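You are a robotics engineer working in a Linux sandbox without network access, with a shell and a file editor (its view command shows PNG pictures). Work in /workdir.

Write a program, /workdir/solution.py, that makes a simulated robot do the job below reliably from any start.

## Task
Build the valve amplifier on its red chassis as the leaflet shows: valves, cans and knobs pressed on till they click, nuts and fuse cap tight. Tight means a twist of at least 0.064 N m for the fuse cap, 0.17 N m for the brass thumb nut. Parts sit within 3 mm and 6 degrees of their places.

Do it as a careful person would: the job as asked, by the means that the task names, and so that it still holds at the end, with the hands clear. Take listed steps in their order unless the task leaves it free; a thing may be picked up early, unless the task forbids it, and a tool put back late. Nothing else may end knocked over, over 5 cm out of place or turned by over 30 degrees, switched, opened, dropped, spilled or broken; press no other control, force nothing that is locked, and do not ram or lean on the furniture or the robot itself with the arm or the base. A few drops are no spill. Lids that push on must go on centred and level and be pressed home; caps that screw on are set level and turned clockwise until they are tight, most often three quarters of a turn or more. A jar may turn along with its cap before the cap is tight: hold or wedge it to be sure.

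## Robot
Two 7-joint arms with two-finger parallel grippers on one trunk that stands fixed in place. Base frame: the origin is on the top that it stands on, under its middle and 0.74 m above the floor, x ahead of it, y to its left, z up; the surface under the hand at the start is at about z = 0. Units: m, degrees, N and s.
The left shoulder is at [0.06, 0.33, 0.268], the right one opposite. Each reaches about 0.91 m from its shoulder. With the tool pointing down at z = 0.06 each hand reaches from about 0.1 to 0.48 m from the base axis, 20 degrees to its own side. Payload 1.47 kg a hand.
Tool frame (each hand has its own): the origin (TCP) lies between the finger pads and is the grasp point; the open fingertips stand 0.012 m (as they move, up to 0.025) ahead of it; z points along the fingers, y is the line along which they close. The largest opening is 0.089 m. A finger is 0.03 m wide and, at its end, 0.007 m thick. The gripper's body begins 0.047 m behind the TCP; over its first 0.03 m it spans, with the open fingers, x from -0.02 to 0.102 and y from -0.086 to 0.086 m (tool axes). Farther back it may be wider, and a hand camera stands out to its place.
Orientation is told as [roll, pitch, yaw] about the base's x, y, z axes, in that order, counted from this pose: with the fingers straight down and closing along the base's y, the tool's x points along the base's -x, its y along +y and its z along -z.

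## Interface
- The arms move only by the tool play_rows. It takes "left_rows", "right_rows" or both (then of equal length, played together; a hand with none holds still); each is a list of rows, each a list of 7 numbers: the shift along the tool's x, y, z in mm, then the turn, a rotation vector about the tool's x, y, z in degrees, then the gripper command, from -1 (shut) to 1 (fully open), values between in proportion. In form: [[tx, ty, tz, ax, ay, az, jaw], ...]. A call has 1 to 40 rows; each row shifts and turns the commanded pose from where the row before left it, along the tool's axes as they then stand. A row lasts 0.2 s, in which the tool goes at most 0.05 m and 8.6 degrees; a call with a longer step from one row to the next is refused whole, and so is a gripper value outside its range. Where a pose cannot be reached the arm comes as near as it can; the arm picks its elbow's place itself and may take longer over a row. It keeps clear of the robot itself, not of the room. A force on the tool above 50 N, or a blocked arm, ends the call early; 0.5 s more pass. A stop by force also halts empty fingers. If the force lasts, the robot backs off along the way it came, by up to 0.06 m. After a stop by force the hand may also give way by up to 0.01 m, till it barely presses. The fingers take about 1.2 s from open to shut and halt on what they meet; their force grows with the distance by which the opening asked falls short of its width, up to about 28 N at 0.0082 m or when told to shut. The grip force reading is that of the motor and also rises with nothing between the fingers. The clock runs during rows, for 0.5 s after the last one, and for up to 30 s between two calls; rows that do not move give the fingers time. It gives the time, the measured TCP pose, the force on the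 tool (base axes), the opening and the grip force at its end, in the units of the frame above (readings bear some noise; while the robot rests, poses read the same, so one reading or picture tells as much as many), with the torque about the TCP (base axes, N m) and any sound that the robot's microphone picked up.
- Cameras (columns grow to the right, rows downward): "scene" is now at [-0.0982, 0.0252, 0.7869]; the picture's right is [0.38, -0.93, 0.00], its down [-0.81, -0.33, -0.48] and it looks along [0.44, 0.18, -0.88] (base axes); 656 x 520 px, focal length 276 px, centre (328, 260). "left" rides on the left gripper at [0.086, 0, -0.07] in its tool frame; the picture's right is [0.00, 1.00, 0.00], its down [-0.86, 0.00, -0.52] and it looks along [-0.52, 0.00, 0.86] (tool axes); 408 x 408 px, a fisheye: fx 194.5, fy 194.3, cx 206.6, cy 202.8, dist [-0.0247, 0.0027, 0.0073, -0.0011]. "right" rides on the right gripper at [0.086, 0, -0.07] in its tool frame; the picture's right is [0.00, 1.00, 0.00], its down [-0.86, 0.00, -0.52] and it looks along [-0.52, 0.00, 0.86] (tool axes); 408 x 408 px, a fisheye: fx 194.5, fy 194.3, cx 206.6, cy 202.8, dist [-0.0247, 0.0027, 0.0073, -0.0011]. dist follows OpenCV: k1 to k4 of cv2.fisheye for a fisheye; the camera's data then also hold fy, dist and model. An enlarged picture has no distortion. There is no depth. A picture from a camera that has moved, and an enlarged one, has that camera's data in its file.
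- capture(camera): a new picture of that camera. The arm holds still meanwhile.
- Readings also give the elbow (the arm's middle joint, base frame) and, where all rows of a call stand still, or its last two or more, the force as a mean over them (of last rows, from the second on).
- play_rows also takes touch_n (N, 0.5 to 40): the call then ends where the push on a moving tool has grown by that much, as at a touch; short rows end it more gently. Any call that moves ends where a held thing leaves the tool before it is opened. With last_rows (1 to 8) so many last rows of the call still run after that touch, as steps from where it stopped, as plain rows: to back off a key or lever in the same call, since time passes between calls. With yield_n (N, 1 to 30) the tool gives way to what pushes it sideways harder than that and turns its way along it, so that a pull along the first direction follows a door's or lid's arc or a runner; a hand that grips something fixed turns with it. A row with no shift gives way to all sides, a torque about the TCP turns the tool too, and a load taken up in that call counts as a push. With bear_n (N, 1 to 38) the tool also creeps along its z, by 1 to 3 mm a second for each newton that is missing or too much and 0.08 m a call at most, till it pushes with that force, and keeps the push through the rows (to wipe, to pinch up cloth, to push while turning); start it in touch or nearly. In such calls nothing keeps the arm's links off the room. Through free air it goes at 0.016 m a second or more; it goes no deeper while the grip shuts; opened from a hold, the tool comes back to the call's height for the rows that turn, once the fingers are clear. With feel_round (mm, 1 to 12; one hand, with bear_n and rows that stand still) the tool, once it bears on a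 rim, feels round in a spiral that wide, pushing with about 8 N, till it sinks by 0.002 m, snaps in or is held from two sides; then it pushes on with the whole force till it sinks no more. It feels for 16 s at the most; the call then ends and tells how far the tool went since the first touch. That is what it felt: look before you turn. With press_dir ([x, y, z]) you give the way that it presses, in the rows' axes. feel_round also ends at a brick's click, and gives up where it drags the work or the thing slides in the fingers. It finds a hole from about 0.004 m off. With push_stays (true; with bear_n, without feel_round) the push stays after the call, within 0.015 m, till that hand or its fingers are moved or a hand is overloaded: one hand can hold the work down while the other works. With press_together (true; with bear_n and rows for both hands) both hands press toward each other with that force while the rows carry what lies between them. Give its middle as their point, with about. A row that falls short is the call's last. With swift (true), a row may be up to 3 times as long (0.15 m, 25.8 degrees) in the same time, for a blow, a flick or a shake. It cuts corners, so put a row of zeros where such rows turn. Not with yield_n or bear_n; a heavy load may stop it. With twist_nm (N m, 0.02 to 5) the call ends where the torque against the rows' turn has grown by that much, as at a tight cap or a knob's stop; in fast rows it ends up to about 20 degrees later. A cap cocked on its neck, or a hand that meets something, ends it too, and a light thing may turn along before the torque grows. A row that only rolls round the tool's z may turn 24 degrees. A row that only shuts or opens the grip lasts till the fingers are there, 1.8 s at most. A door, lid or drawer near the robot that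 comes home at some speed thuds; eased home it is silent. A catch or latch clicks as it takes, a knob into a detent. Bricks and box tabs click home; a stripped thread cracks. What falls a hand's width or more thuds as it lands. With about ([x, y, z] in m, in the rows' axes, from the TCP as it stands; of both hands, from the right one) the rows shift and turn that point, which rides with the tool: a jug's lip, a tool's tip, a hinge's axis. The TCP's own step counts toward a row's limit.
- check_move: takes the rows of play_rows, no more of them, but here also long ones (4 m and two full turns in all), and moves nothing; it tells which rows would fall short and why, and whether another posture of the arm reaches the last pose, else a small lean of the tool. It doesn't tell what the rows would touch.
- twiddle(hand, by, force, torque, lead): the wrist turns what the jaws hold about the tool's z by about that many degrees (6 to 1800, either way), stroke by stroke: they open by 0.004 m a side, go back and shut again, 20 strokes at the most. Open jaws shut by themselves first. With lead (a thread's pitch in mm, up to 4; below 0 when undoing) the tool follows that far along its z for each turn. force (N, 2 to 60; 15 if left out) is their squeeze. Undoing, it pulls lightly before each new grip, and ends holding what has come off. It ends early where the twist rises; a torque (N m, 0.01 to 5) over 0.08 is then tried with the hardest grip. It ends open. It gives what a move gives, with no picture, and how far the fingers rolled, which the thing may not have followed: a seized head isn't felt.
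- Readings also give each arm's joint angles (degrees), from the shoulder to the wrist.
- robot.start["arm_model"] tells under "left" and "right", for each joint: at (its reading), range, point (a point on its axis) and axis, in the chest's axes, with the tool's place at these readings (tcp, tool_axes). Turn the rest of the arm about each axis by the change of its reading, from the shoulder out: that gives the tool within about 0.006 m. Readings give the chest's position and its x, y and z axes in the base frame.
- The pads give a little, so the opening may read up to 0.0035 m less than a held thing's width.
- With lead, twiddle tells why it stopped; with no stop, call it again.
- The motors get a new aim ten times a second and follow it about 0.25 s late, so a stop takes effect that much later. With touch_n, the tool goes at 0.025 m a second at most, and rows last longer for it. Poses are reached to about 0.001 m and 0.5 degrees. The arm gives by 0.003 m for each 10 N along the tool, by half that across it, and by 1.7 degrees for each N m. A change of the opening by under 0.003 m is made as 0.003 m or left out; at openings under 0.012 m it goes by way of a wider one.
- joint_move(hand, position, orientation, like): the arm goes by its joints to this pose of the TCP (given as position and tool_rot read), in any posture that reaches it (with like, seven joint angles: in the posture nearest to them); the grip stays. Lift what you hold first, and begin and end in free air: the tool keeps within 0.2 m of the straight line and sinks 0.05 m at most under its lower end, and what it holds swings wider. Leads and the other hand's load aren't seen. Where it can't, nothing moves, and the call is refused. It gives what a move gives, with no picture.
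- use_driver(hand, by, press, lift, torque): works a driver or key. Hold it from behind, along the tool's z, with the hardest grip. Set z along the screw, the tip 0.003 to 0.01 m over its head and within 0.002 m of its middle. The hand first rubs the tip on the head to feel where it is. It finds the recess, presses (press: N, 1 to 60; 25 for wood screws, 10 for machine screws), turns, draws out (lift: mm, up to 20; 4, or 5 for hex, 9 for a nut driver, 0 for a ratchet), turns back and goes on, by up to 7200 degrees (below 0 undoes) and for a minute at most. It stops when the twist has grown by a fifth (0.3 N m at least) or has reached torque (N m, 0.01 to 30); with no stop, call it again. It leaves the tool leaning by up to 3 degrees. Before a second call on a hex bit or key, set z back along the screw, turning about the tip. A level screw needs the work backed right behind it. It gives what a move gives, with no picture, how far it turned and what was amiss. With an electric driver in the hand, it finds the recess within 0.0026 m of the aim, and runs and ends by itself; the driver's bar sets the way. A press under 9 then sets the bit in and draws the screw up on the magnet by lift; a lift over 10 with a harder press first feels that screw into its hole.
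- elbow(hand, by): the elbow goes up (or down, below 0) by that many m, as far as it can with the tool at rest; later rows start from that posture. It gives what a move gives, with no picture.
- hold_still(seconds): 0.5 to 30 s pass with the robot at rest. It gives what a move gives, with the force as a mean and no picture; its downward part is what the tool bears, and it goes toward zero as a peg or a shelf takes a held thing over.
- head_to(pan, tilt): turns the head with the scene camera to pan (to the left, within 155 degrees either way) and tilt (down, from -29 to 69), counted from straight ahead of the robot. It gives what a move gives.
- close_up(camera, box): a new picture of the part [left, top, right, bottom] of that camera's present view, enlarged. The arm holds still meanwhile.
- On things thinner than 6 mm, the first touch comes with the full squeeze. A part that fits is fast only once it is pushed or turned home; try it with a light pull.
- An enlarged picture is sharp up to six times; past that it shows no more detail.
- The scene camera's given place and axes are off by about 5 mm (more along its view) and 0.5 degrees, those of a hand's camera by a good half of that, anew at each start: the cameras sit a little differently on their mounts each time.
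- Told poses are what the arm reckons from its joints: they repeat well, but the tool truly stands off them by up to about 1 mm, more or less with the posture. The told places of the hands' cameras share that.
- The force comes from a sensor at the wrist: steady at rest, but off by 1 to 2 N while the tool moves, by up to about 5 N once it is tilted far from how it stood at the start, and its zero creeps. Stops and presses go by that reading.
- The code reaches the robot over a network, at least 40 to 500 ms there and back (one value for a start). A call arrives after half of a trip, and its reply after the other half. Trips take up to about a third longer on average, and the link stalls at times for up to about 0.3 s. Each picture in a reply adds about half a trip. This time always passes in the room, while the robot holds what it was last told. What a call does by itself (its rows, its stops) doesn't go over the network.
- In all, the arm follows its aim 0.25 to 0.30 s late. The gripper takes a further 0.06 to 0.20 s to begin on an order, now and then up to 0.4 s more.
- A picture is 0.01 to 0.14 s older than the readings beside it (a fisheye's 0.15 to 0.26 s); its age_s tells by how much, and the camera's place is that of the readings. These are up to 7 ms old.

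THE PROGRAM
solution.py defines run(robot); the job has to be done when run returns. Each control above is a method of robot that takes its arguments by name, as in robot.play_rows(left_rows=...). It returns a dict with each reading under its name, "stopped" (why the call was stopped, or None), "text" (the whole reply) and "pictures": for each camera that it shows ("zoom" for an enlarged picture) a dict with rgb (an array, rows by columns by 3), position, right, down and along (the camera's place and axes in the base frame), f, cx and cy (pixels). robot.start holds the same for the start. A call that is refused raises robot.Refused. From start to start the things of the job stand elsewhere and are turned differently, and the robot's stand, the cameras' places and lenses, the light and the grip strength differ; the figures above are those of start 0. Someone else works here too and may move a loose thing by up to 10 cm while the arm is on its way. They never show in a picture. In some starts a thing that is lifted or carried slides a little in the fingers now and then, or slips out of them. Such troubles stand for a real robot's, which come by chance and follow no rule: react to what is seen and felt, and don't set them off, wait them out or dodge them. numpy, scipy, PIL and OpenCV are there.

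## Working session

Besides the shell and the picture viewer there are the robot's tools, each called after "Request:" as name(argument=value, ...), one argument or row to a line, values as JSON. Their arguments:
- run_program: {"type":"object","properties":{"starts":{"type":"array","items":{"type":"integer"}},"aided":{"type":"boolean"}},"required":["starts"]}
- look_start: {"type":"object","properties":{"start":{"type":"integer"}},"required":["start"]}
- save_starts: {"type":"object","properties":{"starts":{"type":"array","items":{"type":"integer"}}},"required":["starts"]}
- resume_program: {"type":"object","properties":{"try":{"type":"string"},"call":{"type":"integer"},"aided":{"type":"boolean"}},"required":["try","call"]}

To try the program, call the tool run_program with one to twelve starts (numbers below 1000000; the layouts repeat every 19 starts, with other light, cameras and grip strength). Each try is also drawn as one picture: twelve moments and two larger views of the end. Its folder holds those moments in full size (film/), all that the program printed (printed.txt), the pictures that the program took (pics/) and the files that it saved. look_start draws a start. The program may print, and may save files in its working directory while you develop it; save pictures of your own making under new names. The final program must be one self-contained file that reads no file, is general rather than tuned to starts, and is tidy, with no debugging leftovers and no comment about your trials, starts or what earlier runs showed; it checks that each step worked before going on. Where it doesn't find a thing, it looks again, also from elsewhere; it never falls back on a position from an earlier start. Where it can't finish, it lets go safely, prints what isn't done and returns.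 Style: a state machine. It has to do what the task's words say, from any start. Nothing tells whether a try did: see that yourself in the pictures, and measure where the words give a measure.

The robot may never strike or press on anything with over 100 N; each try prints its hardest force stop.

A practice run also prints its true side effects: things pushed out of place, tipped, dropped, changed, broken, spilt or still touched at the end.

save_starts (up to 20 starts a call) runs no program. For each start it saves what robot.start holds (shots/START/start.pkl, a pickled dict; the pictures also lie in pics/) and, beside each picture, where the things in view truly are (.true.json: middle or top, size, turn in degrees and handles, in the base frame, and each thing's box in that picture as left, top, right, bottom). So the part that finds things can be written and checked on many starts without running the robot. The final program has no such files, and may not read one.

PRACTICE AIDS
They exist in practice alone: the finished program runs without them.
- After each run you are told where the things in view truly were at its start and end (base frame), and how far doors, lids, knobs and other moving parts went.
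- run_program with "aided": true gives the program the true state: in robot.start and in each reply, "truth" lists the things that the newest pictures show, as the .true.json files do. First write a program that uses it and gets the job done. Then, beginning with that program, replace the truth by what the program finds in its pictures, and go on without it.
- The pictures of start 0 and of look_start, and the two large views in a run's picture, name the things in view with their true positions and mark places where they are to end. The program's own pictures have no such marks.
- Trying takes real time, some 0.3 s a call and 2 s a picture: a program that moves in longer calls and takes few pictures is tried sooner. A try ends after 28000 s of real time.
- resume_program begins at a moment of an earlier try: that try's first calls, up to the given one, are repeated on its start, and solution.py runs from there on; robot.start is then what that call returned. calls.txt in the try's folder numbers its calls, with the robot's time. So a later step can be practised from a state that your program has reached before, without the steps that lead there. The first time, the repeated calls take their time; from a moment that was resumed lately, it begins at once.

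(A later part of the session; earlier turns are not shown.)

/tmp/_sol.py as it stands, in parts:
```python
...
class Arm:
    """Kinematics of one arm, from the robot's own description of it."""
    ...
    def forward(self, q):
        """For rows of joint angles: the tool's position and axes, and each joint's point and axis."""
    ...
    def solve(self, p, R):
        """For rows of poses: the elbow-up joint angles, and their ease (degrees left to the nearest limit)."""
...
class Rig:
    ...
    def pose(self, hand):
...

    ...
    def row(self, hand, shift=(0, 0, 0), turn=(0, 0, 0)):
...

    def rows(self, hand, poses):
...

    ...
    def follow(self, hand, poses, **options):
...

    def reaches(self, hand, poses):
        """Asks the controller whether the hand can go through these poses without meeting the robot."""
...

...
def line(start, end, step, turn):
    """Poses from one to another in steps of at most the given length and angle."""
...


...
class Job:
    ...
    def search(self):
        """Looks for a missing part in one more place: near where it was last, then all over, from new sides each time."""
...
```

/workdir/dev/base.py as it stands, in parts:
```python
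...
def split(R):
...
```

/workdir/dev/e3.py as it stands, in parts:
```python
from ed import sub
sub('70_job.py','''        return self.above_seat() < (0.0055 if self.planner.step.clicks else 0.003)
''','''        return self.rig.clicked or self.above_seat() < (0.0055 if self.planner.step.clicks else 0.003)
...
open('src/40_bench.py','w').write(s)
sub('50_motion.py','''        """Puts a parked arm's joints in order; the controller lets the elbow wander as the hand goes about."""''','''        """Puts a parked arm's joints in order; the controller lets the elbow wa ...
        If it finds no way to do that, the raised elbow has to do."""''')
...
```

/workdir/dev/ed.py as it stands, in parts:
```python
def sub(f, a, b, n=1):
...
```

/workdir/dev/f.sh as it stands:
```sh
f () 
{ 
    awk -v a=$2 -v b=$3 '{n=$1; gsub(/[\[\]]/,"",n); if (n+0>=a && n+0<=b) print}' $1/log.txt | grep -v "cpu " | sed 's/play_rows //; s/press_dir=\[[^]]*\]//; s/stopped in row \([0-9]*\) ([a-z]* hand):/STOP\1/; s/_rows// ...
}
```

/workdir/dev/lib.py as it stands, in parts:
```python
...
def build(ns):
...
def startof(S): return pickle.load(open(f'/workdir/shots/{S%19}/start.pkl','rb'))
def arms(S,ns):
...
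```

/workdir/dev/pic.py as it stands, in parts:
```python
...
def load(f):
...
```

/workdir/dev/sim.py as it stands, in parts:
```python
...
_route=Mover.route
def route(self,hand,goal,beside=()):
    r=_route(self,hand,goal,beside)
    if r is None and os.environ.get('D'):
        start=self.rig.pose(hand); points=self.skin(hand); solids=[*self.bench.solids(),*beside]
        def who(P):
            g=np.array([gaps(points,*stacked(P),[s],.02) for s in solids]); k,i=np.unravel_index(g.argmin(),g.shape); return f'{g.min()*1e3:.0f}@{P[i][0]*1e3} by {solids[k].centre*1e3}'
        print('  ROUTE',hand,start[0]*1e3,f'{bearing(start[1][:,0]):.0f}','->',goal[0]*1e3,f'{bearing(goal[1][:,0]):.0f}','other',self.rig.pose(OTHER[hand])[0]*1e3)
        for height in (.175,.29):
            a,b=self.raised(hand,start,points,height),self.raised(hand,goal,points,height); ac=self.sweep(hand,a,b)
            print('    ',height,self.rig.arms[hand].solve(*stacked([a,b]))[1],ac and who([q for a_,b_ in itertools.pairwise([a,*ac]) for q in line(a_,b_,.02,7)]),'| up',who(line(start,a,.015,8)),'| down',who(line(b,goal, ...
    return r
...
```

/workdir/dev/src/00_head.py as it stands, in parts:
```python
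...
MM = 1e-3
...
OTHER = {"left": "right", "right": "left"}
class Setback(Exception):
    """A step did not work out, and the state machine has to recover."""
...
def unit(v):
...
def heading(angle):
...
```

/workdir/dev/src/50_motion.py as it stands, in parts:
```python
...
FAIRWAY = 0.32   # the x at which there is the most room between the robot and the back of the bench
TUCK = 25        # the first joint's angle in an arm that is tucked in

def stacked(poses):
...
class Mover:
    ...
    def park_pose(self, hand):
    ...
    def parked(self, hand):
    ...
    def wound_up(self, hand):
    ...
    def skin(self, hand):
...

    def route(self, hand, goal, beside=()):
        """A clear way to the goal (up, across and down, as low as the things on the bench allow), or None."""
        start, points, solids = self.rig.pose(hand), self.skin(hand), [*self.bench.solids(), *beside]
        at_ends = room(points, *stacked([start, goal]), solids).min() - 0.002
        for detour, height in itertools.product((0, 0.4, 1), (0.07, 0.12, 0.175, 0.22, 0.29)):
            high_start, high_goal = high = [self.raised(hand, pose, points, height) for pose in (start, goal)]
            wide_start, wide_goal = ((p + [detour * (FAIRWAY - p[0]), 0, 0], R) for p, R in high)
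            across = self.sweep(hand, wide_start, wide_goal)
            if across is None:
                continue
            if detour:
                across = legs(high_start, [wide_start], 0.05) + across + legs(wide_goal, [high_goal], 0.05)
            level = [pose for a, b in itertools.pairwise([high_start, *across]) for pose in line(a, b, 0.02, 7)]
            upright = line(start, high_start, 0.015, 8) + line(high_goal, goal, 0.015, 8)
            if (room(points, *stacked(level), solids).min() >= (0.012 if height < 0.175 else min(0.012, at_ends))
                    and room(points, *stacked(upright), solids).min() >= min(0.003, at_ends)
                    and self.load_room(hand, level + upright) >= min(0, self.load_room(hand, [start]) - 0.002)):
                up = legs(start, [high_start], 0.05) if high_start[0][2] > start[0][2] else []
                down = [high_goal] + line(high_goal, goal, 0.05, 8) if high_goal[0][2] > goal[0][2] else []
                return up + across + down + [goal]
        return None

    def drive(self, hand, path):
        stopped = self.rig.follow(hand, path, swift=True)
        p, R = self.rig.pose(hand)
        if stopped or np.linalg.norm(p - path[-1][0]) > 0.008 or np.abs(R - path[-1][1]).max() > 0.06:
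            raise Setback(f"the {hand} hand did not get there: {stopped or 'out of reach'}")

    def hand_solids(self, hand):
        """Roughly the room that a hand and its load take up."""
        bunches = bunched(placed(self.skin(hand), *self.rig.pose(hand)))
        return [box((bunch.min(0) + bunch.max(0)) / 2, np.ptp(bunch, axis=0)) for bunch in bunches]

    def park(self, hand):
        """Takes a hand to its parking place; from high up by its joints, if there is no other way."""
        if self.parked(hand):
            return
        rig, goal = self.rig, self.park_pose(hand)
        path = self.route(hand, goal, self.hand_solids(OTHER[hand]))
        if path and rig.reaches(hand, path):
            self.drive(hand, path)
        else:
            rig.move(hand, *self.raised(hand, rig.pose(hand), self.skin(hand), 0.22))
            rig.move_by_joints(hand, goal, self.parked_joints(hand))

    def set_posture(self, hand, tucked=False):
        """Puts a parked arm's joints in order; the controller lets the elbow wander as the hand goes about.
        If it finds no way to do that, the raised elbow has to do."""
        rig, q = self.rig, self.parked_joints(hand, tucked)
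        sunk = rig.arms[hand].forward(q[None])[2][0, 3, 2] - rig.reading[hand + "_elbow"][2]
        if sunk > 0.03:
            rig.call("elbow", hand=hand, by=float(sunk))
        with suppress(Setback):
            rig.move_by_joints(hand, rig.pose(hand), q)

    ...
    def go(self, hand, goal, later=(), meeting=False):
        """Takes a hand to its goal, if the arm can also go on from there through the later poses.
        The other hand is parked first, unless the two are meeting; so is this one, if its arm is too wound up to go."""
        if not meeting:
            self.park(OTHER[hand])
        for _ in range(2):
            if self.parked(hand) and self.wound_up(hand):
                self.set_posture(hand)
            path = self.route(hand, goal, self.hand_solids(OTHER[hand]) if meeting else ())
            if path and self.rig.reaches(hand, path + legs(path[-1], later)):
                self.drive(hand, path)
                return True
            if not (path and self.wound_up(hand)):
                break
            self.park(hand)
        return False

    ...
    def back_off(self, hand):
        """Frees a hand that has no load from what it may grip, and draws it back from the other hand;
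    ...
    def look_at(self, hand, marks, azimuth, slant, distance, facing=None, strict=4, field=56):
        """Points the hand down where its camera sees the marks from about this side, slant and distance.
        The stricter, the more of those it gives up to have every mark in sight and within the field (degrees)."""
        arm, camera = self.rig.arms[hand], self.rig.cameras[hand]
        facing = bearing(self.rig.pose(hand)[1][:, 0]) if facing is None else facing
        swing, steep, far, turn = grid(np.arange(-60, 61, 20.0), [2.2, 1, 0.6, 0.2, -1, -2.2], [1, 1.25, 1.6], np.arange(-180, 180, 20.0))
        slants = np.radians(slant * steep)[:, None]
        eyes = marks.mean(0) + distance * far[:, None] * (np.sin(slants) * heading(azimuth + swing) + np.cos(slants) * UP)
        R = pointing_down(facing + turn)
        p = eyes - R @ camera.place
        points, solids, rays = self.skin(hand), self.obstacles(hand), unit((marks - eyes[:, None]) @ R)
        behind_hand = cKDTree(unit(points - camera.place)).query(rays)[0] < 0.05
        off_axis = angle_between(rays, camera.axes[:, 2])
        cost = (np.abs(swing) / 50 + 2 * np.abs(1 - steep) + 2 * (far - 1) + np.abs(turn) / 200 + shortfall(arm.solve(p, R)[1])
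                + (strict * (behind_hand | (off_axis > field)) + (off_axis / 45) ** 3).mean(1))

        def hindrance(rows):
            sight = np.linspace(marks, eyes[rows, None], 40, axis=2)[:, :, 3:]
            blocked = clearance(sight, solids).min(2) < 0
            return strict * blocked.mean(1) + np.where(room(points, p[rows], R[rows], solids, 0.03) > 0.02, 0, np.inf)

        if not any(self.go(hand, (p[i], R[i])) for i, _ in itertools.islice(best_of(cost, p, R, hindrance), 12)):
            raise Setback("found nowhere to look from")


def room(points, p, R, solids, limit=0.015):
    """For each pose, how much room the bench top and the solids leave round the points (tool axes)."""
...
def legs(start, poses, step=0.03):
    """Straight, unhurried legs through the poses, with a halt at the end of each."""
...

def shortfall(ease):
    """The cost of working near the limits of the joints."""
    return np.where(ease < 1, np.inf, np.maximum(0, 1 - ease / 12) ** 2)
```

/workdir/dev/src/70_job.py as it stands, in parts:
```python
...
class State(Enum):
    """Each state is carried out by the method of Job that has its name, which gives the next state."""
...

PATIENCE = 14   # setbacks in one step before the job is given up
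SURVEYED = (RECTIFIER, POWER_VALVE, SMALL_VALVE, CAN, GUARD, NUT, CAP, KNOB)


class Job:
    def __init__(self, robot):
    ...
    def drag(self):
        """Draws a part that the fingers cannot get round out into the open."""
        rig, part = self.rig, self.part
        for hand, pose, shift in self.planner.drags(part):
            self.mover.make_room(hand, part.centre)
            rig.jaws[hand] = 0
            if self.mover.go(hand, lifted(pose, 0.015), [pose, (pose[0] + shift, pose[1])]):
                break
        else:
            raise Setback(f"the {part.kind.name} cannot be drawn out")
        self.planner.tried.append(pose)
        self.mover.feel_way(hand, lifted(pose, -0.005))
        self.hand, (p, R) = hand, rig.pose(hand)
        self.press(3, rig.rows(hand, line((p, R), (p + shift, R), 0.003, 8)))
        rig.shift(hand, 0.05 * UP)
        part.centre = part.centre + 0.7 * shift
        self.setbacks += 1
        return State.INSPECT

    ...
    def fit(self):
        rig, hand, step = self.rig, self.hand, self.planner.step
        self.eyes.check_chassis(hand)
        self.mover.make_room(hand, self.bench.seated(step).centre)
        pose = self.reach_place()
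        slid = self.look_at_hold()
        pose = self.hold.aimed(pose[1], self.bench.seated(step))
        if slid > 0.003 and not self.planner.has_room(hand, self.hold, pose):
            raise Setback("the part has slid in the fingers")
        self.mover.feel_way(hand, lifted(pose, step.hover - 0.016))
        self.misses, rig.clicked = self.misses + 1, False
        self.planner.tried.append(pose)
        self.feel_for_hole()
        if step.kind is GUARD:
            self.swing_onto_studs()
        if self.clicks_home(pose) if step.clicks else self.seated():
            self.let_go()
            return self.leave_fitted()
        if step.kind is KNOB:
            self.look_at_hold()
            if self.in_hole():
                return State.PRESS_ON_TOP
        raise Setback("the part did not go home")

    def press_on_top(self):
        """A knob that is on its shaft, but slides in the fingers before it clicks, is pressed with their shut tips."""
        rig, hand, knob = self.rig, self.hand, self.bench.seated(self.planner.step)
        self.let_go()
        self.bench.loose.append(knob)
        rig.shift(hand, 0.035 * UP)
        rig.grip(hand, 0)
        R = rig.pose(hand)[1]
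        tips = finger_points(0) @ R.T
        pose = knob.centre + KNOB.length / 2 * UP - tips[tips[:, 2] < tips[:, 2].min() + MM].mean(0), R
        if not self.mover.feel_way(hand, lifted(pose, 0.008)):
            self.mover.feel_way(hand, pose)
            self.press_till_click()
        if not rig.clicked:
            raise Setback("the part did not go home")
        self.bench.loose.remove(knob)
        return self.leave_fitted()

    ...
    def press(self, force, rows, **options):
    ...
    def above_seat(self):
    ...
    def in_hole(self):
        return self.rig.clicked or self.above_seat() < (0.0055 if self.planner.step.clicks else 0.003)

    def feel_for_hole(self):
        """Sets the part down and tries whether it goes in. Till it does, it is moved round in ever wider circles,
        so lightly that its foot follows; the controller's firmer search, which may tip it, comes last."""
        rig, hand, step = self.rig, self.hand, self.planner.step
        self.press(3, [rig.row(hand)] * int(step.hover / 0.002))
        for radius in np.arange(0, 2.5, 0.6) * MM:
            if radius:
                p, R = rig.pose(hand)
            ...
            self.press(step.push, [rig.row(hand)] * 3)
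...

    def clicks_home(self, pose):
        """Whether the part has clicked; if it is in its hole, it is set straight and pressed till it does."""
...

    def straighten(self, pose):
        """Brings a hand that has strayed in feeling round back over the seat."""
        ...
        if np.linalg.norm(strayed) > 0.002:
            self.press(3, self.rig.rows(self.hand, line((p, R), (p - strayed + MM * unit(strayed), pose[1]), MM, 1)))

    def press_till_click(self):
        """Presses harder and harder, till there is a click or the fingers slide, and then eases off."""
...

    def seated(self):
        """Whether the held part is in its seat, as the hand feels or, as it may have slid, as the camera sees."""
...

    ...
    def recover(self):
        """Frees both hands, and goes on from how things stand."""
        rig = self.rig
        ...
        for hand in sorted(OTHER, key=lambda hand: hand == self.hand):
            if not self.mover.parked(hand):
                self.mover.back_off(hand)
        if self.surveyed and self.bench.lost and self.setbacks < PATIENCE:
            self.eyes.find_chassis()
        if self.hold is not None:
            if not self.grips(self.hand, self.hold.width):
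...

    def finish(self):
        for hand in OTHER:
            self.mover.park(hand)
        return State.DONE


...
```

```bash
cd /workdir/runs; . ../dev/f.sh; f 039_start347 362 392 250 | grep -v "PRESS\|check_move\|close_up" | cut -c1-200; f 039_start341 338 354 250 | grep "HOLD\|CHASS\|round" ;f 039_start341 286 302 250 | grep "HOLD\|CHASS\|round"; f 039_start337 260 278 250 | grep "HOLD\|CHASS\|round"
```

```text
362 482.1 elbow hand=left by=0.05  L [379.7,647.9,279.8] [-0.1,-0.3,-135.1] F[-0.6,0.1,0.3] T[-0.03,-0.08,0.0] w38.8/0.0 q[28,-14,-67,114,-14,73,11]
363 483.0 joint_move hand=left position=[0.38, 0.65, 0.28] orientation=[-0.1, -0.3, -135.1] like=[25.0, -5.38, -70.0, 114.3, 0.0, 71.09, 0.01]  L [380.0,648.1,280.0] [-0.1,-0.2,-135.1] F[-0.4,0.5,-0.3
365 487.1 right=16 swift=True  R [268.4,303.5,187.7] [0.0,-0.3,110.3] F[-0.5,0.2,0.1] T[-0.06,-0.08,0.03] w27.5/28.5 q[78,44,-12,61,9,76,138]
   [366] HOLD phi-0[6,43]x-0  err[-0.8  1.1 -0.2] tilt 0/1 -> phi-0[10,47]x-0  err[-0.8  1.1 -3.9] tilt 0/1
367 488.9 right=5 touch_n=4  R [267.8,304.6,176.3] [0.0,-0.3,109.9] F[-0.3,0.1,0.2] T[-0.03,-0.04,0.04] w27.5/28.1 q[79,44,-12,62,9,74,138]
368 497.5 right=40 bear_n=3   R [268.3,304.7,128.8] [-0.2,-0.4,109.8] F[1.3,2.5,0.7] T[0.02,-0.12,0.03] w27.5/28.3 q[79,46,-11,68,9,67,138]
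369 498.7 right=3 bear_n=8   R [268.5,305.1,121.8] [-0.1,-0.4,109.9] F[0.9,3.5,1.1] T[0.13,-0.19,0.03] w27.5/27.9 q[79,46,-11,68,9,66,137]
370 502.1 right=14 bear_n=3   R [268.5,305.3,116.5] [-0.1,-0.4,109.9] F[1.1,2.9,2.9] T[0.11,-0.12,0.04] w27.5/28.1 q[79,46,-11,68,9,66,137]
371 503.2 right=3 bear_n=8   R [268.4,305.4,116.4] [-0.1,-0.2,109.9] F[-0.4,0.0,8.7] T[-0.1,-0.16,0.02] w27.5/28.2 q[79,47,-11,68,9,66,138]
372 504.2 right=2 bear_n=23   R [268.0,305.8,116.2] [-0.1,-0.2,109.8] F[-2.6,-6.1,20.1] T[-0.35,-0.05,-0.01] w27.5/27.6 q[79,47,-11,68,9,66,138]
373 505.2 right=2 bear_n=28   R [268.2,305.9,116.1] [0.0,-0.5,109.9] F[-3.9,-9.1,26.3] T[-0.35,0.08,0.01] w27.5/27.9 q[79,47,-11,68,9,66,137]
374 506.2 right=2 bear_n=33   R [268.7,306.7,109.2] [-0.4,-0.5,109.9] F[-2.5,-6.1,22.0] T[-0.21,-0.12,0.0] w27.5/27.7 q[79,47,-11,69,9,64,138]
375 507.1 right=2 bear_n=38   R [269.1,306.9,92.9] [-0.2,-0.3,109.9] F[0.2,0.4,13.5] T[-0.24,-0.13,0.03] w27.5/27.9 q[79,48,-11,69,9,63,137]
376 508.3 right=3 bear_n=3   R [268.8,306.4,93.2] [-0.2,-0.5,109.9] F[1.7,5.2,3.5] T[0.14,-0.15,0.02] w27.5/28.2 q[79,48,-11,70,9,63,137]
   [376] SETBACK the part did not go home
   [376] == RECOVER first can
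377 509.1 right=1  R [268.8,306.4,93.3] [-0.2,-0.5,109.9] F[1.8,5.2,3.6] T[0.12,-0.13,0.02] w27.5/28.3 q[79,48,-11,70,9,63,137]
378 510.4 right=3  R [268.0,304.2,149.9] [0.3,0.1,109.8] F[-0.5,0.1,0.0] T[-0.04,-0.08,0.02] w28.1/28.2 q[78,45,-11,65,9,71,138]
   [379] HOLD phi-0[10,47]x-0  err[ -1.3   2.5 -19.7] tilt 0/6 -> phi1[-2,36]x-1  err[-1.3  2.8 -8.3] tilt 1/6
   [379] == DECIDE first can
   [379] == FIT first can
381 515.9 right=21 swift=True  R [237.1,313.6,229.7] [0.3,0.0,29.5] F[-0.7,0.3,0.2] T[-0.07,-0.1,0.03] w28.1/28.0 q[58,48,34,52,-24,85,-125]
   [382] CHASSIS 272.7 224.3 -90.18 ([0.275, 0.225, 0.077], -90.0) 
384 521.2 right=20 swift=True  R [267.4,304.4,180.4] [-0.3,1.5,110.2] F[-0.3,0.2,0.0] T[-0.06,-0.06,0.02] w28.1/28.2 q[76,45,-7,59,4,77,140]
   [385] HOLD phi1[-2,36]x-1  err[-1.5  3.6 -7.8] tilt 0/5 -> phi1[-2,36]x-1  err[-1.5  3.6 -7.8] tilt 0/5
386 523.1 right=6 touch_n=4  R [268.0,303.9,163.3] [0.3,1.6,110.2] F[-0.3,0.2,0.3] T[-0.04,-0.05,0.03] w28.1/27.9 q[76,46,-7,60,4,75,140]
387 531.7 right=40 bear_n=3   R [268.5,304.7,104.9] [0.2,1.5,110.2] F[-0.3,0.9,0.4] T[-0.06,-0.06,0.03] w27.5/27.9 q[76,48,-6,66,4,67,140]
388 532.9 right=3 bear_n=8   R [268.7,305.1,100.7] [0.2,1.7,110.1] F[-2.1,-3.4,7.8] T[-0.26,-0.09,-0.02] w27.5/27.8 q[76,49,-6,66,4,67,140]
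389 533.9 right=2 bear_n=23   R [268.4,306.7,99.5] [-0.1,1.1,110.2] F[-3.8,-5.3,17.2] T[-0.21,-0.06,-0.01] w28.1/27.9 q[76,49,-6,66,4,66,140]
390 534.8 right=2 bear_n=28   R [268.8,307.6,88.0] [-0.1,1.1,110.2] F[-0.8,0.6,9.2] T[-0.14,-0.01,0.02] w28.1/27.3 q[76,50,-6,67,4,65,140]
391 536.0 right=3 bear_n=3   R [268.8,307.5,88.7] [-0.1,1.0,110.3] F[-0.3,3.8,3.9] T[0.0,-0.04,0.03] w27.5/28.3 q[76,50,-6,67,4,65,140]
   [391] SETBACK the part did not go home
   [391] == RECOVER first can
392 536.8 right=1  R [268.8,307.5,88.8] [-0.1,1.0,110.3] F[-0.2,3.8,4.1] T[-0.01,-0.02,0.02] w27.5/27.6 q[76,50,-6,67,4,65,140]
   [338] CHASSIS 296.7 250.3 177.71 ([0.296, 0.25, 0.077], 178.0) 
   [341] HOLD phi-0[1,38]x-0  err[1.2 0.5 1.1] tilt 0/1 -> phi-0[1,38]x-0  err[1.2 0.5 1.1] tilt 0/1
353 623.4 right=3 bear_n=8  feel_round=4  R [330.2,253.6,109.9] [0.2,-0.5,-140.6] F[-1.2,-1.8,8.7] T[-0.13,0.03,-0.04] w29.3/27.9 q[80,43,-22,77,16,63,17] the right tool went since the first touch: [-0.0021, -0.0006, -0.0023]
   [353] PRESS screening can 8 round 7.0 
   [289] CHASSIS 296.9 250.2 177.71 ([0.296, 0.25, 0.077], 178.0) 
   [292] HOLD phi0[11,48]x0  err[1.2 0.6 1. ] tilt 0/0 -> phi0[11,48]x0  err[1.2 0.6 1. ] tilt 0/0
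   [264] CHASSIS 275.3 223.9 -90.08 ([0.275, 0.225, 0.077], -90.0) 
   [267] HOLD phi0[6,43]x0  err[-0.1  0.4  1.2] tilt 0/0 -> phi-0[10,47]x0  err[-0.   0.1 -2.7] tilt 1/0
```

```bash
cd /workdir/runs; . ../dev/f.sh; f 039_start348 346 373 330 | grep -v "close_up\|SURVEY\|every row" | sed 's/; the commanded.*//; s/T\[[^]]*\]//' | cut -c1-290; grep "OUTSK" ../dev/src/*.py | head -2; python - <<'E'
import re,collections
k=None;C=collections.defaultdict(collections.Counter)
for l in open('/tmp/s5.txt'):
    if l.startswith('=='): k=l.strip(); continue
    m=re.search(r'(\S+)!',l)
    if m: t=[x for x in l.split() if x.endswith('!')][0]; C[k][t.split(':')[0] if ':' in t else t[0] if t[0] in 'Ro' else 'ease']+=1
print(dict(C))
E
```

```text
346 303.7 right=10 swift=True  R [135.6,-0.2,351.3] [0.1,0.1,-180.0] F[0.0,0.1,-0.2]  w40.1/0.1 q[17,-40,40,121,25,92,51]
352 308.9 right=18 swift=True  R [37.6,-123.4,606.9] [-0.1,0.1,0.0] F[0.1,0.0,-0.1]  w40.1/0.0 q[53,-24,19,67,11,136,-102]
   [356] SETBACK no rectifier was found
   [356] == RECOVER rectifier
357 313.5 right=3  R [38.0,-123.3,656.5] [0.0,0.0,-0.2] F[-0.2,0.1,-0.2]  w40.1/0.1 q[59,2,42,23,-3,156,-82] right hand out of reach, approached as far as the arm can: row 3 (row 3: the arm is stretched; short by 0.011 m and 0.0 degrees)
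   [357] == CHOOSE rectifier
   [357] == SEARCH rectifier
358 313.5 check_move right=18  right hand would fall short: row 3, 4 (row 3: the arm is stretched; short by 0.027 m and 1.0 degrees; another posture of the arm reaches the last pose)
359 314.7 right=1  R [37.6,-123.4,656.2] [-0.1,-0.1,-0.1] F[-0.2,0.0,-0.3]  w40.1/0.0 q[59,2,42,23,-3,156,-82]
360 317.0 joint_move hand=right position=[0.4, -0.45, 0.28] orientation=[0.0, 0.0, 160.0] like=[-20.0, -22.89, 0.0, 130.8, 0.0, 72.1, 0.0]  R [394.4,-221.4,419.8] [1.4,-13.3,-132.9] F[-1.1,-0.9,1.0]  w40.1/0.2 q[8,-12,12,96,-5,107,-28] the right wrist leant on something, up to 34 N stops s
362 319.5 left=9 swift=True  L [334.2,314.2,607.1] [-0.1,-0.1,-120.0] F[-0.4,0.3,0.4]  w88.8/0.0 q[-12,-11,11,58,3,133,60] the right wrist leant on something, up to 12 N stops so far: 1, the hardest at 50 N
368 321.3 right=5 swift=True  R [392.8,-230.0,412.9] [1.5,-13.0,-135.9] F[2.4,1.2,1.1]  w40.1/0.1 q[8,-13,12,99,-4,105,-26] the right wrist leant on something, up to 42 N stops so far: 2, the hardest at 50 N STOP2 the arm was blocked
   [368] SETBACK the right hand did not get there: STOP2 the arm was blocked
   [368] == RECOVER rectifier
   [368] == CHOOSE rectifier
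   [368] == SEARCH rectifier
370 322.5 right=5 swift=True  R [392.9,-246.7,403.0] [2.0,-12.0,-140.9] F[-1.7,-0.9,-0.2]  w40.1/0.1 q[6,-15,10,102,-4,103,-24] the right wrist leant on something, up to 42 N hardest press of base, trunk or arm so far: 35 N stops so far: 3, the hardest at 50 N STOP2 the force on the tool p
   [370] SETBACK the right hand did not get there: STOP2 the force on the tool passed its limit at 50 N (the readings are from after the stop)
   [370] == RECOVER rectifier
   [370] == CHOOSE rectifier
   [370] == SEARCH rectifier
372 324.6 right=5 swift=True  R [399.0,-451.6,280.0] [0.4,0.0,160.2] F[0.0,0.1,-0.2]  w40.1/0.1 q[-12,-23,-6,131,-3,72,3] the right wrist leant on something, up to 16 N hardest press of base, trunk or arm so far: 35 N stops so far: 3, the hardest at 50 N
../dev/src/55_eyes.py:OUTSKIRTS = (np.array([0.25, -0.45, 0]), np.array([0.28, 0.8, 0]), np.array([0.1, 0.0, 0]))
../dev/src/70_job.py:            self.places += [(place, 0.22) for place in OUTSKIRTS]
{'== rectifier': Counter({'23': 11}), '== power valve': Counter({'23': 20, '33': 1, '28': 1}), '== small valve': Counter({'20': 16, '23': 4, 'ease': 1, 'R': 1}), '== can': Counter({'23': 18, '28': 3, '33': 1}), '== knob': Counter({'23': 22, '28': 8})}
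```

```bash
cd /workdir/dev; cat > fitc.py <<'E'
from lib import *
import re,glob
build(globals())
np.set_printoptions(precision=3,suppress=True,linewidth=200)
s=startof(108); A={h[0].upper():Arm(s['arm_model'][h],s['chest position'],s['chest axes']) for h in OTHER}
def parse(l):
    m=re.search(r' ([LR]) (\[[^\]]*\]) (\[[^\]]*\]) F(\[[^\]]*\]) T(\[[^\]]*\]) .* q(\[[^\]]*\])',l)
    return m and (m[1],*(np.array(eval(x),float) for x in m.groups()[1:]))
X=[];Y=[];I=[]
for d in sorted(glob.glob('/workdir/runs/03[89]_*')):
    prev=None
    for l in open(d+'/log.txt'):
        if not l[0].isdigit(): continue
        cur=parse(l) if 'bear_n' in l and 'twist' not in l else None
        if cur and prev and re.search(r'rows=[23] bear_n=(8|2\d|3\d)',l) and 'feel' not in l and cur[3][2]-prev[3][2]>5:
            h,p,r,F,T,q=cur; tcp,R,P,ax=(a[0] for a in A[h].forward(q[None]))
            J=np.c_[np.cross(ax,tcp-P),ax]; tau=J@np.r_[F-prev[3],T-prev[4]]
            M=(J*tau[:,None]).T
            X.append(M[:2]*1e3); Y.append((p-prev[1])[:2]); I.append((d[-3:],l.split()[0],h,F-prev[3],J,np.linalg.norm(tcp-A[h].foot),unit((tcp-A[h].foot)[:2])))
        prev=cur
X=np.array(X);Y=np.array(Y); print(len(X))
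from scipy.optimize import nnls
k,_=nnls(X.reshape(-1,7),Y.ravel()); print('K',1/np.maximum(k,1e-9),'rms',np.sqrt((Y**2).mean()),np.sqrt(((X@k-Y)**2).mean()))
X1=X.sum(2).ravel(); k1=X1@Y.ravel()/(X1@X1); print('uniform',1/k1,np.sqrt(((X1*k1-Y.ravel())**2).mean()))
B=np.array([[i[3][0],0,i[3][2]*i[6][0],i[3][2]*i[6][0]*i[5]] if j==0 else [i[3][1],0,i[3][2]*i[6][1],i[3][2]*i[6][1]*i[5]] for i in I for j in (0,1)])
c=np.linalg.lstsq(B,Y.ravel(),rcond=None)[0]; print('simple',c,np.sqrt(((B@c-Y.ravel())**2).mean()))
for i in I[::14]:
    J=i[4]; C=(J.T*k)@J*1e3; print(i[0],i[1],i[2],round(i[5],2),'per N up',C[:3,2],'radial',round(C[:2,2]@i[6],3),'crr',round(i[6]@C[:2,:2]@i[6],3))
E
python fitc.py
```

```text
231
K [1.134e+03 4.756e+03 9.103e+02 9.033e+02 8.920e+02 5.579e+02 1.000e+09] rms 0.9573140636438059 0.46908314705658777
uniform 1362.9341260019683 0.5439319841794044
simple [0.275 0.    0.052 0.247] 0.5943193017003682
323 497 L 0.27 per N up [ 0.154 -0.054  0.11 ] radial 0.162 crr 0.291
333 114 L 0.27 per N up [ 0.111 -0.087  0.122] radial 0.139 crr 0.217
336 85 L 0.27 per N up [ 0.199 -0.063  0.179] radial 0.207 crr 0.285
336 879 L 0.27 per N up [ 0.107 -0.122  0.098] radial 0.162 crr 0.378
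337 825 R 0.68 per N up [0.033 0.21  0.291] radial 0.212 crr 0.242
338 209 R 0.54 per N up [0.003 0.217 0.217] radial 0.207 crr 0.283
338 757 L 0.28 per N up [ 0.103 -0.118  0.092] radial 0.156 crr 0.382
340 114 L 0.3 per N up [ 0.206 -0.071  0.172] radial 0.218 crr 0.323
340 325 R 0.62 per N up [0.01  0.208 0.259] radial 0.199 crr 0.25
341 253 R 0.65 per N up [0.073 0.2   0.285] radial 0.213 crr 0.247
341 957 L 0.35 per N up [0.181 0.014 0.114] radial 0.179 crr 0.366
343 310 R 0.63 per N up [0.044 0.208 0.271] radial 0.21 crr 0.253
345 319 R 0.63 per N up [0.13  0.161 0.266] radial 0.196 crr 0.241
347 242 R 0.64 per N up [0.108 0.182 0.272] radial 0.207 crr 0.248
347 371 R 0.68 per N up [0.072 0.188 0.297] radial 0.201 crr 0.226
347 1018 L 0.21 per N up [ 0.035 -0.166  0.112] radial 0.132 crr 0.213
350 315 L 0.35 per N up [ 0.086 -0.052  0.103] radial 0.101 crr 0.256
```

```bash
cd /workdir/runs; python - <<'E'
import re,glob,collections
import numpy as np
Z=collections.defaultdict(list); JP=0
for d in sorted(glob.glob('03[069]_*')):
    st=''
    for l in open(d+'/log.txt'):
        m=re.search(r'== (\w+)',l)
        if m: st=m[1]
        m=re.search(r'swift=True  [LR] \[([^\]]*)\]',l)
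        if m and d[-3:]!='348': Z[st].append(float(m[1].split(',')[2]))
for k,v in Z.items(): print(k,len(v),np.percentile(v,[50,90,99,100]).round())
E
cd ../dev; cat > stat6.py <<'E'
import re,sys,glob
import numpy as np
# picks: how the grip ended
for d in sorted(sum([glob.glob(f'/workdir/runs/{r}_*') for r in sys.argv[1:]],[])):
    L=open(d+'/log.txt').read().split('\n'); st=''
    for i,l in enumerate(L):
        m=re.search(r'== (\w+) (.*)',l)
        if m: st=m[0][3:]
        if 'left the tool' in l or 'SETBACK the part has slipped' in l and not any('left the tool' in x for x in L[i-3:i]):
            h=[x for x in L[:i] if re.search(r'\]  [LR] (phi|end)',x)]
            print(d[-12:],l.split()[0],st,h[-1].split(']  ')[1] if h and not st.startswith('PICK') else '',re.search(r' [LR] (\[[^\]]*\] \[[^\]]*\])',l)[1] if 'left the' in l else '')
E
python stat6.py 028 030 036 038 039
```

```text
SURVEY 455 [289. 354. 390. 390.]
INSPECT 1483 [148. 280. 282. 284.]
PICK 645 [ 69. 279. 282. 282.]
PASS_OVER 471 [262. 324. 329. 332.]
FIT 1282 [229. 291. 348. 384.]
PUT_DOWN 27 [69. 87. 91. 92.]
TIGHTEN 1707 [124. 196. 279. 292.]
SEARCH 302 [352. 354. 604. 608.]
FINISH 33 [280. 282. 283. 283.]
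DRAG 2 [58. 58. 58. 58.]
030_start124 346 FIT first nut L phi-0[-4,33]x1 [321.3,-34.7,181.7] [-0.3,-0.1,108.2]Traceback (most recent call last):
  File "/workdir/dev/stat6.py", line 11, in <module>
    print(d[-12:],l.split()[0],st,h[-1].split(']  ')[1] if h and not st.startswith('PICK') else '',re.search(r' [LR] (\[[^\]]*\] \[[^\]]*\])',l)[1] if 'left the' in l else '')
                                                                                                   ~~~~~~~~~~~~~~~~~~~~~~~~~~~~~~~~~~~~~~~~~~~~~^^^
TypeError: 'NoneType' object is not subscriptable
```

```bash
cd /workdir/dev; sed -i "s/re.search(r' \[LR\] (\\\\\[\[^\\\\\]\]\*\\\\\] \\\\\[\[^\\\\\]\]\*\\\\\])',l)\[1\] if 'left the' in l else ''/''/" stat6.py; python stat6.py 030 036 038 039 2>&1 | tail -20; cd ../runs; . ../dev/f.sh; f 039_start350 96 102 200 | grep -v check_move; f 039_start341 164 169 200| grep -v check_move; f 038_start331 123 128 200| grep -v check_move; f 036_start314 154 158 200 | grep -v check_move
```

```text
030_start124 346 FIT first nut L phi-0[-4,33]x1 
030_start124 [346] FIT first nut L phi-0[-4,33]x1 
030_start124 466 PICK second nut  
030_start126 321 FIT guard R phi90[-14,16]x-1 
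030_start126 [321] FIT guard R phi90[-14,16]x-1 
030_start128 436 FIT second nut R phi-0[-5,33]x1 
030_start128 [436] FIT second nut R phi-0[-5,33]x1 
030_start129 127 PASS_OVER second power valve R phi-90[-28,2]x-13 
030_start129 [127] PASS_OVER second power valve R phi-90[-28,2]x-13 
036_start305 702 FIT middle knob L phi-45[-8,39]x4 
036_start305 [702] FIT middle knob L phi-45[-8,39]x4 
036_start311 290 PICK second can  
036_start315 693 PICK middle knob  
036_start317 248 PICK second small valve  
039_start348 65 PICK rectifier  
039_start348 557 PICK rectifier  
039_start350 101 PICK first power valve  
96 137.0 close_up camera=right 
   [96] INSPECT power valve [ 307.8 -108.4   25.1] -> [ 307.6 -108.4   25.8] [0.99, -0.14, 0.04] s1.17 err[0.6 0.6 0.8] tilt 88/91
   [96] == PICK first power valve
98 141.2 right=7 swift=True  R [274.3,-113.7,80.7] [11.6,-32.0,-14.0] F[0.1,-0.7,0.3] T[0.09,0.05,0.07] w47.2/0.1 q[53,-23,-4,172,-80,24,-46]
99 144.4 right=12 touch_n=4  R [275.1,-107.3,45.9] [12.1,-31.7,-14.2] F[-0.1,-0.8,0.5] T[0.1,0.03,0.07] w47.2/0.2 q[52,-10,-2,167,-98,22,-26]
100 146.0 right=1  R [275.0,-107.5,45.8] [12.1,-31.7,-14.2] F[0.0,-0.3,1.0] T[0.05,0.07,0.06] w31.7/27.4 q[52,-10,-2,167,-98,22,-26]
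101 147.5 right=2  R [275.2,-107.3,95.1] [12.1,-31.7,-14.2] F[-0.1,-0.6,0.5] T[0.08,0.04,0.05] w0.0/1.8 q[54,-26,-3,172,-72,25,-53] STOP2 the held thing left the tool
   [101] SETBACK the part has slipped
   [101] == RECOVER first power valve
102 148.4 right=1  R [275.2,-107.3,95.1] [12.1,-31.7,-14.2] F[0.1,-0.5,0.2] T[0.06,0.03,0.05] w0.0/22.7 q[54,-26,-3,172,-72,25,-53]
164 261.9 close_up camera=left 
   [164] INSPECT small valve [368.2 578.6  22.2] -> [366.6 580.2  19.5] [-0.19, 0.98, 0.01] s1.12 err[ 0.6  1.2 -0.5] tilt 89/90
   [164] == PICK first small valve
166 265.7 left=6 swift=True  L [370.7,559.8,66.8] [0.3,-0.8,101.3] F[-0.9,-0.3,0.1] T[0.04,-0.13,0.0] w36.0/0.0 q[-22,2,-14,146,-1,33,-114]
167 268.6 left=10 touch_n=4  L [371.3,559.3,37.5] [0.3,-0.3,100.8] F[-0.8,-0.2,0.5] T[0.03,-0.11,0.0] w36.0/0.0 q[-22,7,-13,146,2,27,-117]
168 270.5 left=1  L [371.0,559.2,37.3] [0.3,-0.4,100.8] F[-0.7,-0.1,0.4] T[0.02,-0.11,0.0] w0.0/20.7 q[-22,7,-13,146,2,27,-117]
   [168] SETBACK the fingers did not close on the part as they should
   [168] == RECOVER first small valve
169 271.9 left=1  L [371.0,559.2,37.3] [0.3,-0.4,100.8] F[-0.7,-0.3,0.4] T[0.04,-0.1,0.0] w8.0/0.0 q[-22,7,-13,146,2,27,-117]
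123 215.7 close_up camera=left 
   [123] INSPECT screening can [374.6 568.7  23.5] -> [374.2 568.8  23.1] [0.31, 0.95, -0.0] s1.98 err[ 0.2 -0.2  0.1] tilt 90/90
   [123] == PICK first can
125 220.6 left=7 swift=True  L [379.5,612.9,75.5] [14.0,-44.3,-117.8] F[0.4,-0.6,0.4] T[0.1,0.06,-0.06] w44.9/0.1 q[-91,47,48,98,-6,86,28]
126 224.0 left=13 touch_n=4  L [384.9,611.4,36.8] [14.0,-44.3,-117.8] F[0.3,-0.3,0.5] T[0.07,0.04,-0.02] w44.9/0.1 q[-90,52,46,97,-8,82,28]
127 225.8 left=1  L [384.9,611.7,37.2] [14.0,-44.2,-117.8] F[0.3,-0.3,0.5] T[0.06,0.03,-0.03] w0.0/20.7 q[-90,52,46,97,-8,82,28]
   [127] SETBACK the fingers did not close on the part as they should
   [127] == RECOVER first can
128 227.0 left=1  L [385.0,611.7,37.2] [14.0,-44.2,-117.8] F[0.4,-0.3,0.6] T[0.07,0.05,-0.04] w8.0/0.1 q[-90,52,46,97,-8,82,28]
156 216.2 left=12 swift=True  L [274.0,463.2,68.2] [22.1,-25.5,-72.0] F[0.0,-0.2,0.0] T[0.02,0.04,-0.01] w28.1/0.1 q[-65,-26,14,174,63,45,10]
157 218.6 left=9 touch_n=4  L [282.3,469.1,44.9] [22.1,-25.0,-71.6] F[0.4,0.0,0.2] T[0.01,0.1,-0.04] w28.1/0.0 q[-62,-16,15,172,71,38,3]
158 220.0 left=1  L [282.4,469.1,44.9] [22.1,-25.0,-71.6] F[0.4,0.0,0.2] T[0.01,0.11,-0.03] w0.0/21.4 q[-62,-16,15,172,71,38,3]
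   [158] SETBACK the fingers did not close on the part as they should
   [158] == RECOVER first small valve
```

```bash
cd /workdir/dev; cat > e4.py <<'E'
from ed import sub
s=open('src/50_motion.py').read()
a=s.index('    def route('); b=s.index('    def drive(')
s=s[:a]+'''    def route(self, hand, goal, detour, beside):
        """A clear way to the goal (up, across and down, as low as the things on the bench allow), or None.
        The way across is drawn toward the fairway by the share of the detour."""
        start, points, solids = self.rig.pose(hand), self.skin(hand), [*self.bench.solids(), *beside]
        at_ends = room(points, *stacked([start, goal]), solids).min() - 0.002
        for height in (0.07, 0.12, 0.175, 0.22, 0.29):
'''+s[s.index('            high_start, high_goal = high'):b]+'''    def travel(self, hand, goal, later=(), beside=()):
        """Takes the most direct of the clear ways in which the controller finds nothing amiss. Tells whether there was one."""
        for detour in (0, 0.4, 1):
            path = self.route(hand, goal, detour, beside)
            if path and self.rig.reaches(hand, path + legs(goal, later)):
                stopped = self.rig.follow(hand, path, swift=True)
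                p, R = self.rig.pose(hand)
                if stopped or np.linalg.norm(p - goal[0]) > 0.008 or np.abs(R - goal[1]).max() > 0.06:
                    raise Setback(f"the {hand} hand did not get there: {stopped or 'out of reach'}")
                return True
        return False

'''+s[s.index('    def hand_solids('):]
open('src/50_motion.py','w').write(s)
sub('50_motion.py','''        if self.parked(hand):
            return
        rig, goal = self.rig, self.park_pose(hand)
        path = self.route(hand, goal, self.hand_solids(OTHER[hand]))
        if path and rig.reaches(hand, path):
            self.drive(hand, path)
        else:
''','''        rig, goal = self.rig, self.park_pose(hand)
        if not self.parked(hand) and not self.travel(hand, goal, beside=self.hand_solids(OTHER[hand])):
''')
sub('50_motion.py','''            path = self.route(hand, goal, self.hand_solids(OTHER[hand]) if meeting else ())
            if path and self.rig.reaches(hand, path + legs(path[-1], later)):
                self.drive(hand, path)
                return True
            if not (path and self.wound_up(hand)):
                break
''','''            if self.travel(hand, goal, later, self.hand_solids(OTHER[hand]) if meeting else ()):
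                return True
            if self.parked(hand) or not self.wound_up(hand):
                break
''')
sub('50_motion.py','''        behind_hand = cKDTree''','''        ease = np.where(p[:, 2] < CEILING, arm.solve(p, R)[1], 0)
        behind_hand = cKDTree''')
sub('50_motion.py','''shortfall(arm.solve(p, R)[1])
                + (strict''','''shortfall(ease)
                + (strict''')
sub('50_motion.py','''TUCK = 25 ''','''CEILING = 0.42   # the height above which the hands do not go
TUCK = 25 ''')
s=open('src/70_job.py').read()
a=s.index('    def feel_for_hole'); b=s.index('    def straighten'); c=s.index('    def press_till_click'); d=s.index('    def seated(')
s=s[:a]+'''    def feel_home(self, pose):
        """Sets the part down and tries whether it goes home. Till it does, it is moved round in ever wider circles,
        so lightly that its foot follows; the controller's firmer search, which may tip it, comes last."""
        rig, hand, step = self.rig, self.hand, self.planner.step
        self.press(LIGHT, [rig.row(hand)] * int(step.hover / 0.002))
        for radius in (*CIRCLES, None):
            p, R = rig.pose(hand)
            if radius is None:
                self.press(min(step.push, 8), [rig.row(hand)] * 3, feel_round=4 if self.misses == 1 else 5)
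                self.straighten(pose)
            elif radius:
                self.press(LIGHT, rig.rows(hand, [(p + radius * way, R) for way in heading(np.arange(0, 361, 30.0))] + [(p, R)]))
            self.push([step.push])
            if step.clicks and self.in_hole():
                self.push((23, 28) if radius is not None else (23, 28, 33))
            if rig.clicked if step.clicks else self.in_hole():
                return

'''+s[b:c]+'''    def push(self, forces):
        """Presses with each of the forces in turn, till there is a click or the fingers slide, and then eases off."""
        rig, hand = self.rig, self.hand
        (p, R), before = rig.pose(hand), LIGHT
        inward = unit((rig.arms[hand].foot - p) * [1, 1, 0]) @ R
        for force in (*forces, LIGHT):
            if force != before and (force == LIGHT or not rig.clicked and rig.pose(hand)[0][2] > p[2] - 0.01):
                self.press(force, [rig.row(hand, SPLAY * (force - before) / 2 * inward)] * 2 + [rig.row(hand)])
                before = force

'''+s[d:]
open('src/70_job.py','w').write(s)
sub('70_job.py','''        self.feel_for_hole()
''','''        self.feel_home(pose)
''')
sub('70_job.py','''        if self.clicks_home(pose) if step.clicks else self.seated():''','''        if rig.clicked if step.clicks else self.seated():''')
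sub('70_job.py','''            self.press_till_click()
''','''            self.push((23, 30, 38))
''')
sub('70_job.py','''        return self.rig.clicked or self.above_seat() <''','''        return self.above_seat() <''')
sub('70_job.py','''self.press(3, self.rig.rows(self.hand, line((p, R), (p - strayed''','''self.press(LIGHT, self.rig.rows(self.hand, line((p, R), (p - strayed''')
sub('70_job.py','''self.press(3, rig.rows(hand, line((p, R), (p + shift''','''self.press(LIGHT, rig.rows(hand, line((p, R), (p + shift''')
sub('70_job.py','''PATIENCE = 14   # setbacks in one step before the job is given up
''','''PATIENCE = 14      # setbacks in one step before the job is given up
LIGHT = 3          # N, just enough to keep a part in touch
SPLAY = 0.17 * MM  # how far the arm gives outward for each newton that it presses down with
CIRCLES = np.arange(0, 3.1, 0.6) * MM
''')
sub('70_job.py','''            if not self.mover.parked(hand):
                self.mover.back_off(hand)
''','''            if not self.mover.parked(hand):
                self.mover.back_off(hand)
        if self.setbacks % 3 == 0:
            self.finish()
''')
sub('70_job.py','''        """Frees both hands, and goes on from how things stand."""''','''        """Frees both hands, and goes on from how things stand; every third time, from the parking places."""''')
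sub('70_job.py','''            self.finish()
''','''            self.mover.park_both()
''')
sub('70_job.py','''        for hand in OTHER:
            self.mover.park(hand)
        return State.DONE''','''        self.mover.park_both()
        return State.DONE''')
sub('50_motion.py','''    def set_posture(''','''    def park_both(self):
        """Parks the hands, an empty one first."""
        for hand in sorted(OTHER, key=lambda hand: len(self.load[hand])):
            self.park(hand)

    def set_posture(''')
E
python e4.py; sed -n '/def route/,/def hand_solids/p' src/50_motion.py | head -14; grep -n "route\|drive" sim.py | head; sed -i 's/^def route(self,hand,goal,beside=()):/def route(self,hand,goal,detour,beside=()):/; s/r=_route(self,hand,goal,beside)/r=_route(self,hand,goal,detour,beside)/' sim.py; timeout 250 python sim.py 108 | tail -3
```

```text
    def route(self, hand, goal, detour, beside):
        """A clear way to the goal (up, across and down, as low as the things on the bench allow), or None.
        The way across is drawn toward the fairway by the share of the detour."""
        start, points, solids = self.rig.pose(hand), self.skin(hand), [*self.bench.solids(), *beside]
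        at_ends = room(points, *stacked([start, goal]), solids).min() - 0.002
        for height in (0.07, 0.12, 0.175, 0.22, 0.29):
            high_start, high_goal = high = [self.raised(hand, pose, points, height) for pose in (start, goal)]
            wide_start, wide_goal = ((p + [detour * (FAIRWAY - p[0]), 0, 0], R) for p, R in high)
            across = self.sweep(hand, wide_start, wide_goal)
            if across is None:
                continue
            if detour:
                across = legs(high_start, [wide_start], 0.05) + across + legs(wide_goal, [high_goal], 0.05)
            level = [pose for a, b in itertools.pairwise([high_start, *across]) for pose in line(a, b, 0.02, 7)]
77:_route=Mover.route
78:def route(self,hand,goal,beside=()):
79:    r=_route(self,hand,goal,beside)
89:Mover.route=route
108 left knob  pick L phi-15[-6,37] lean15 | fit lean15 | t=969 cpu=63
The amplifier is built.
108 t=1005 calls=440 cpu=69 
```

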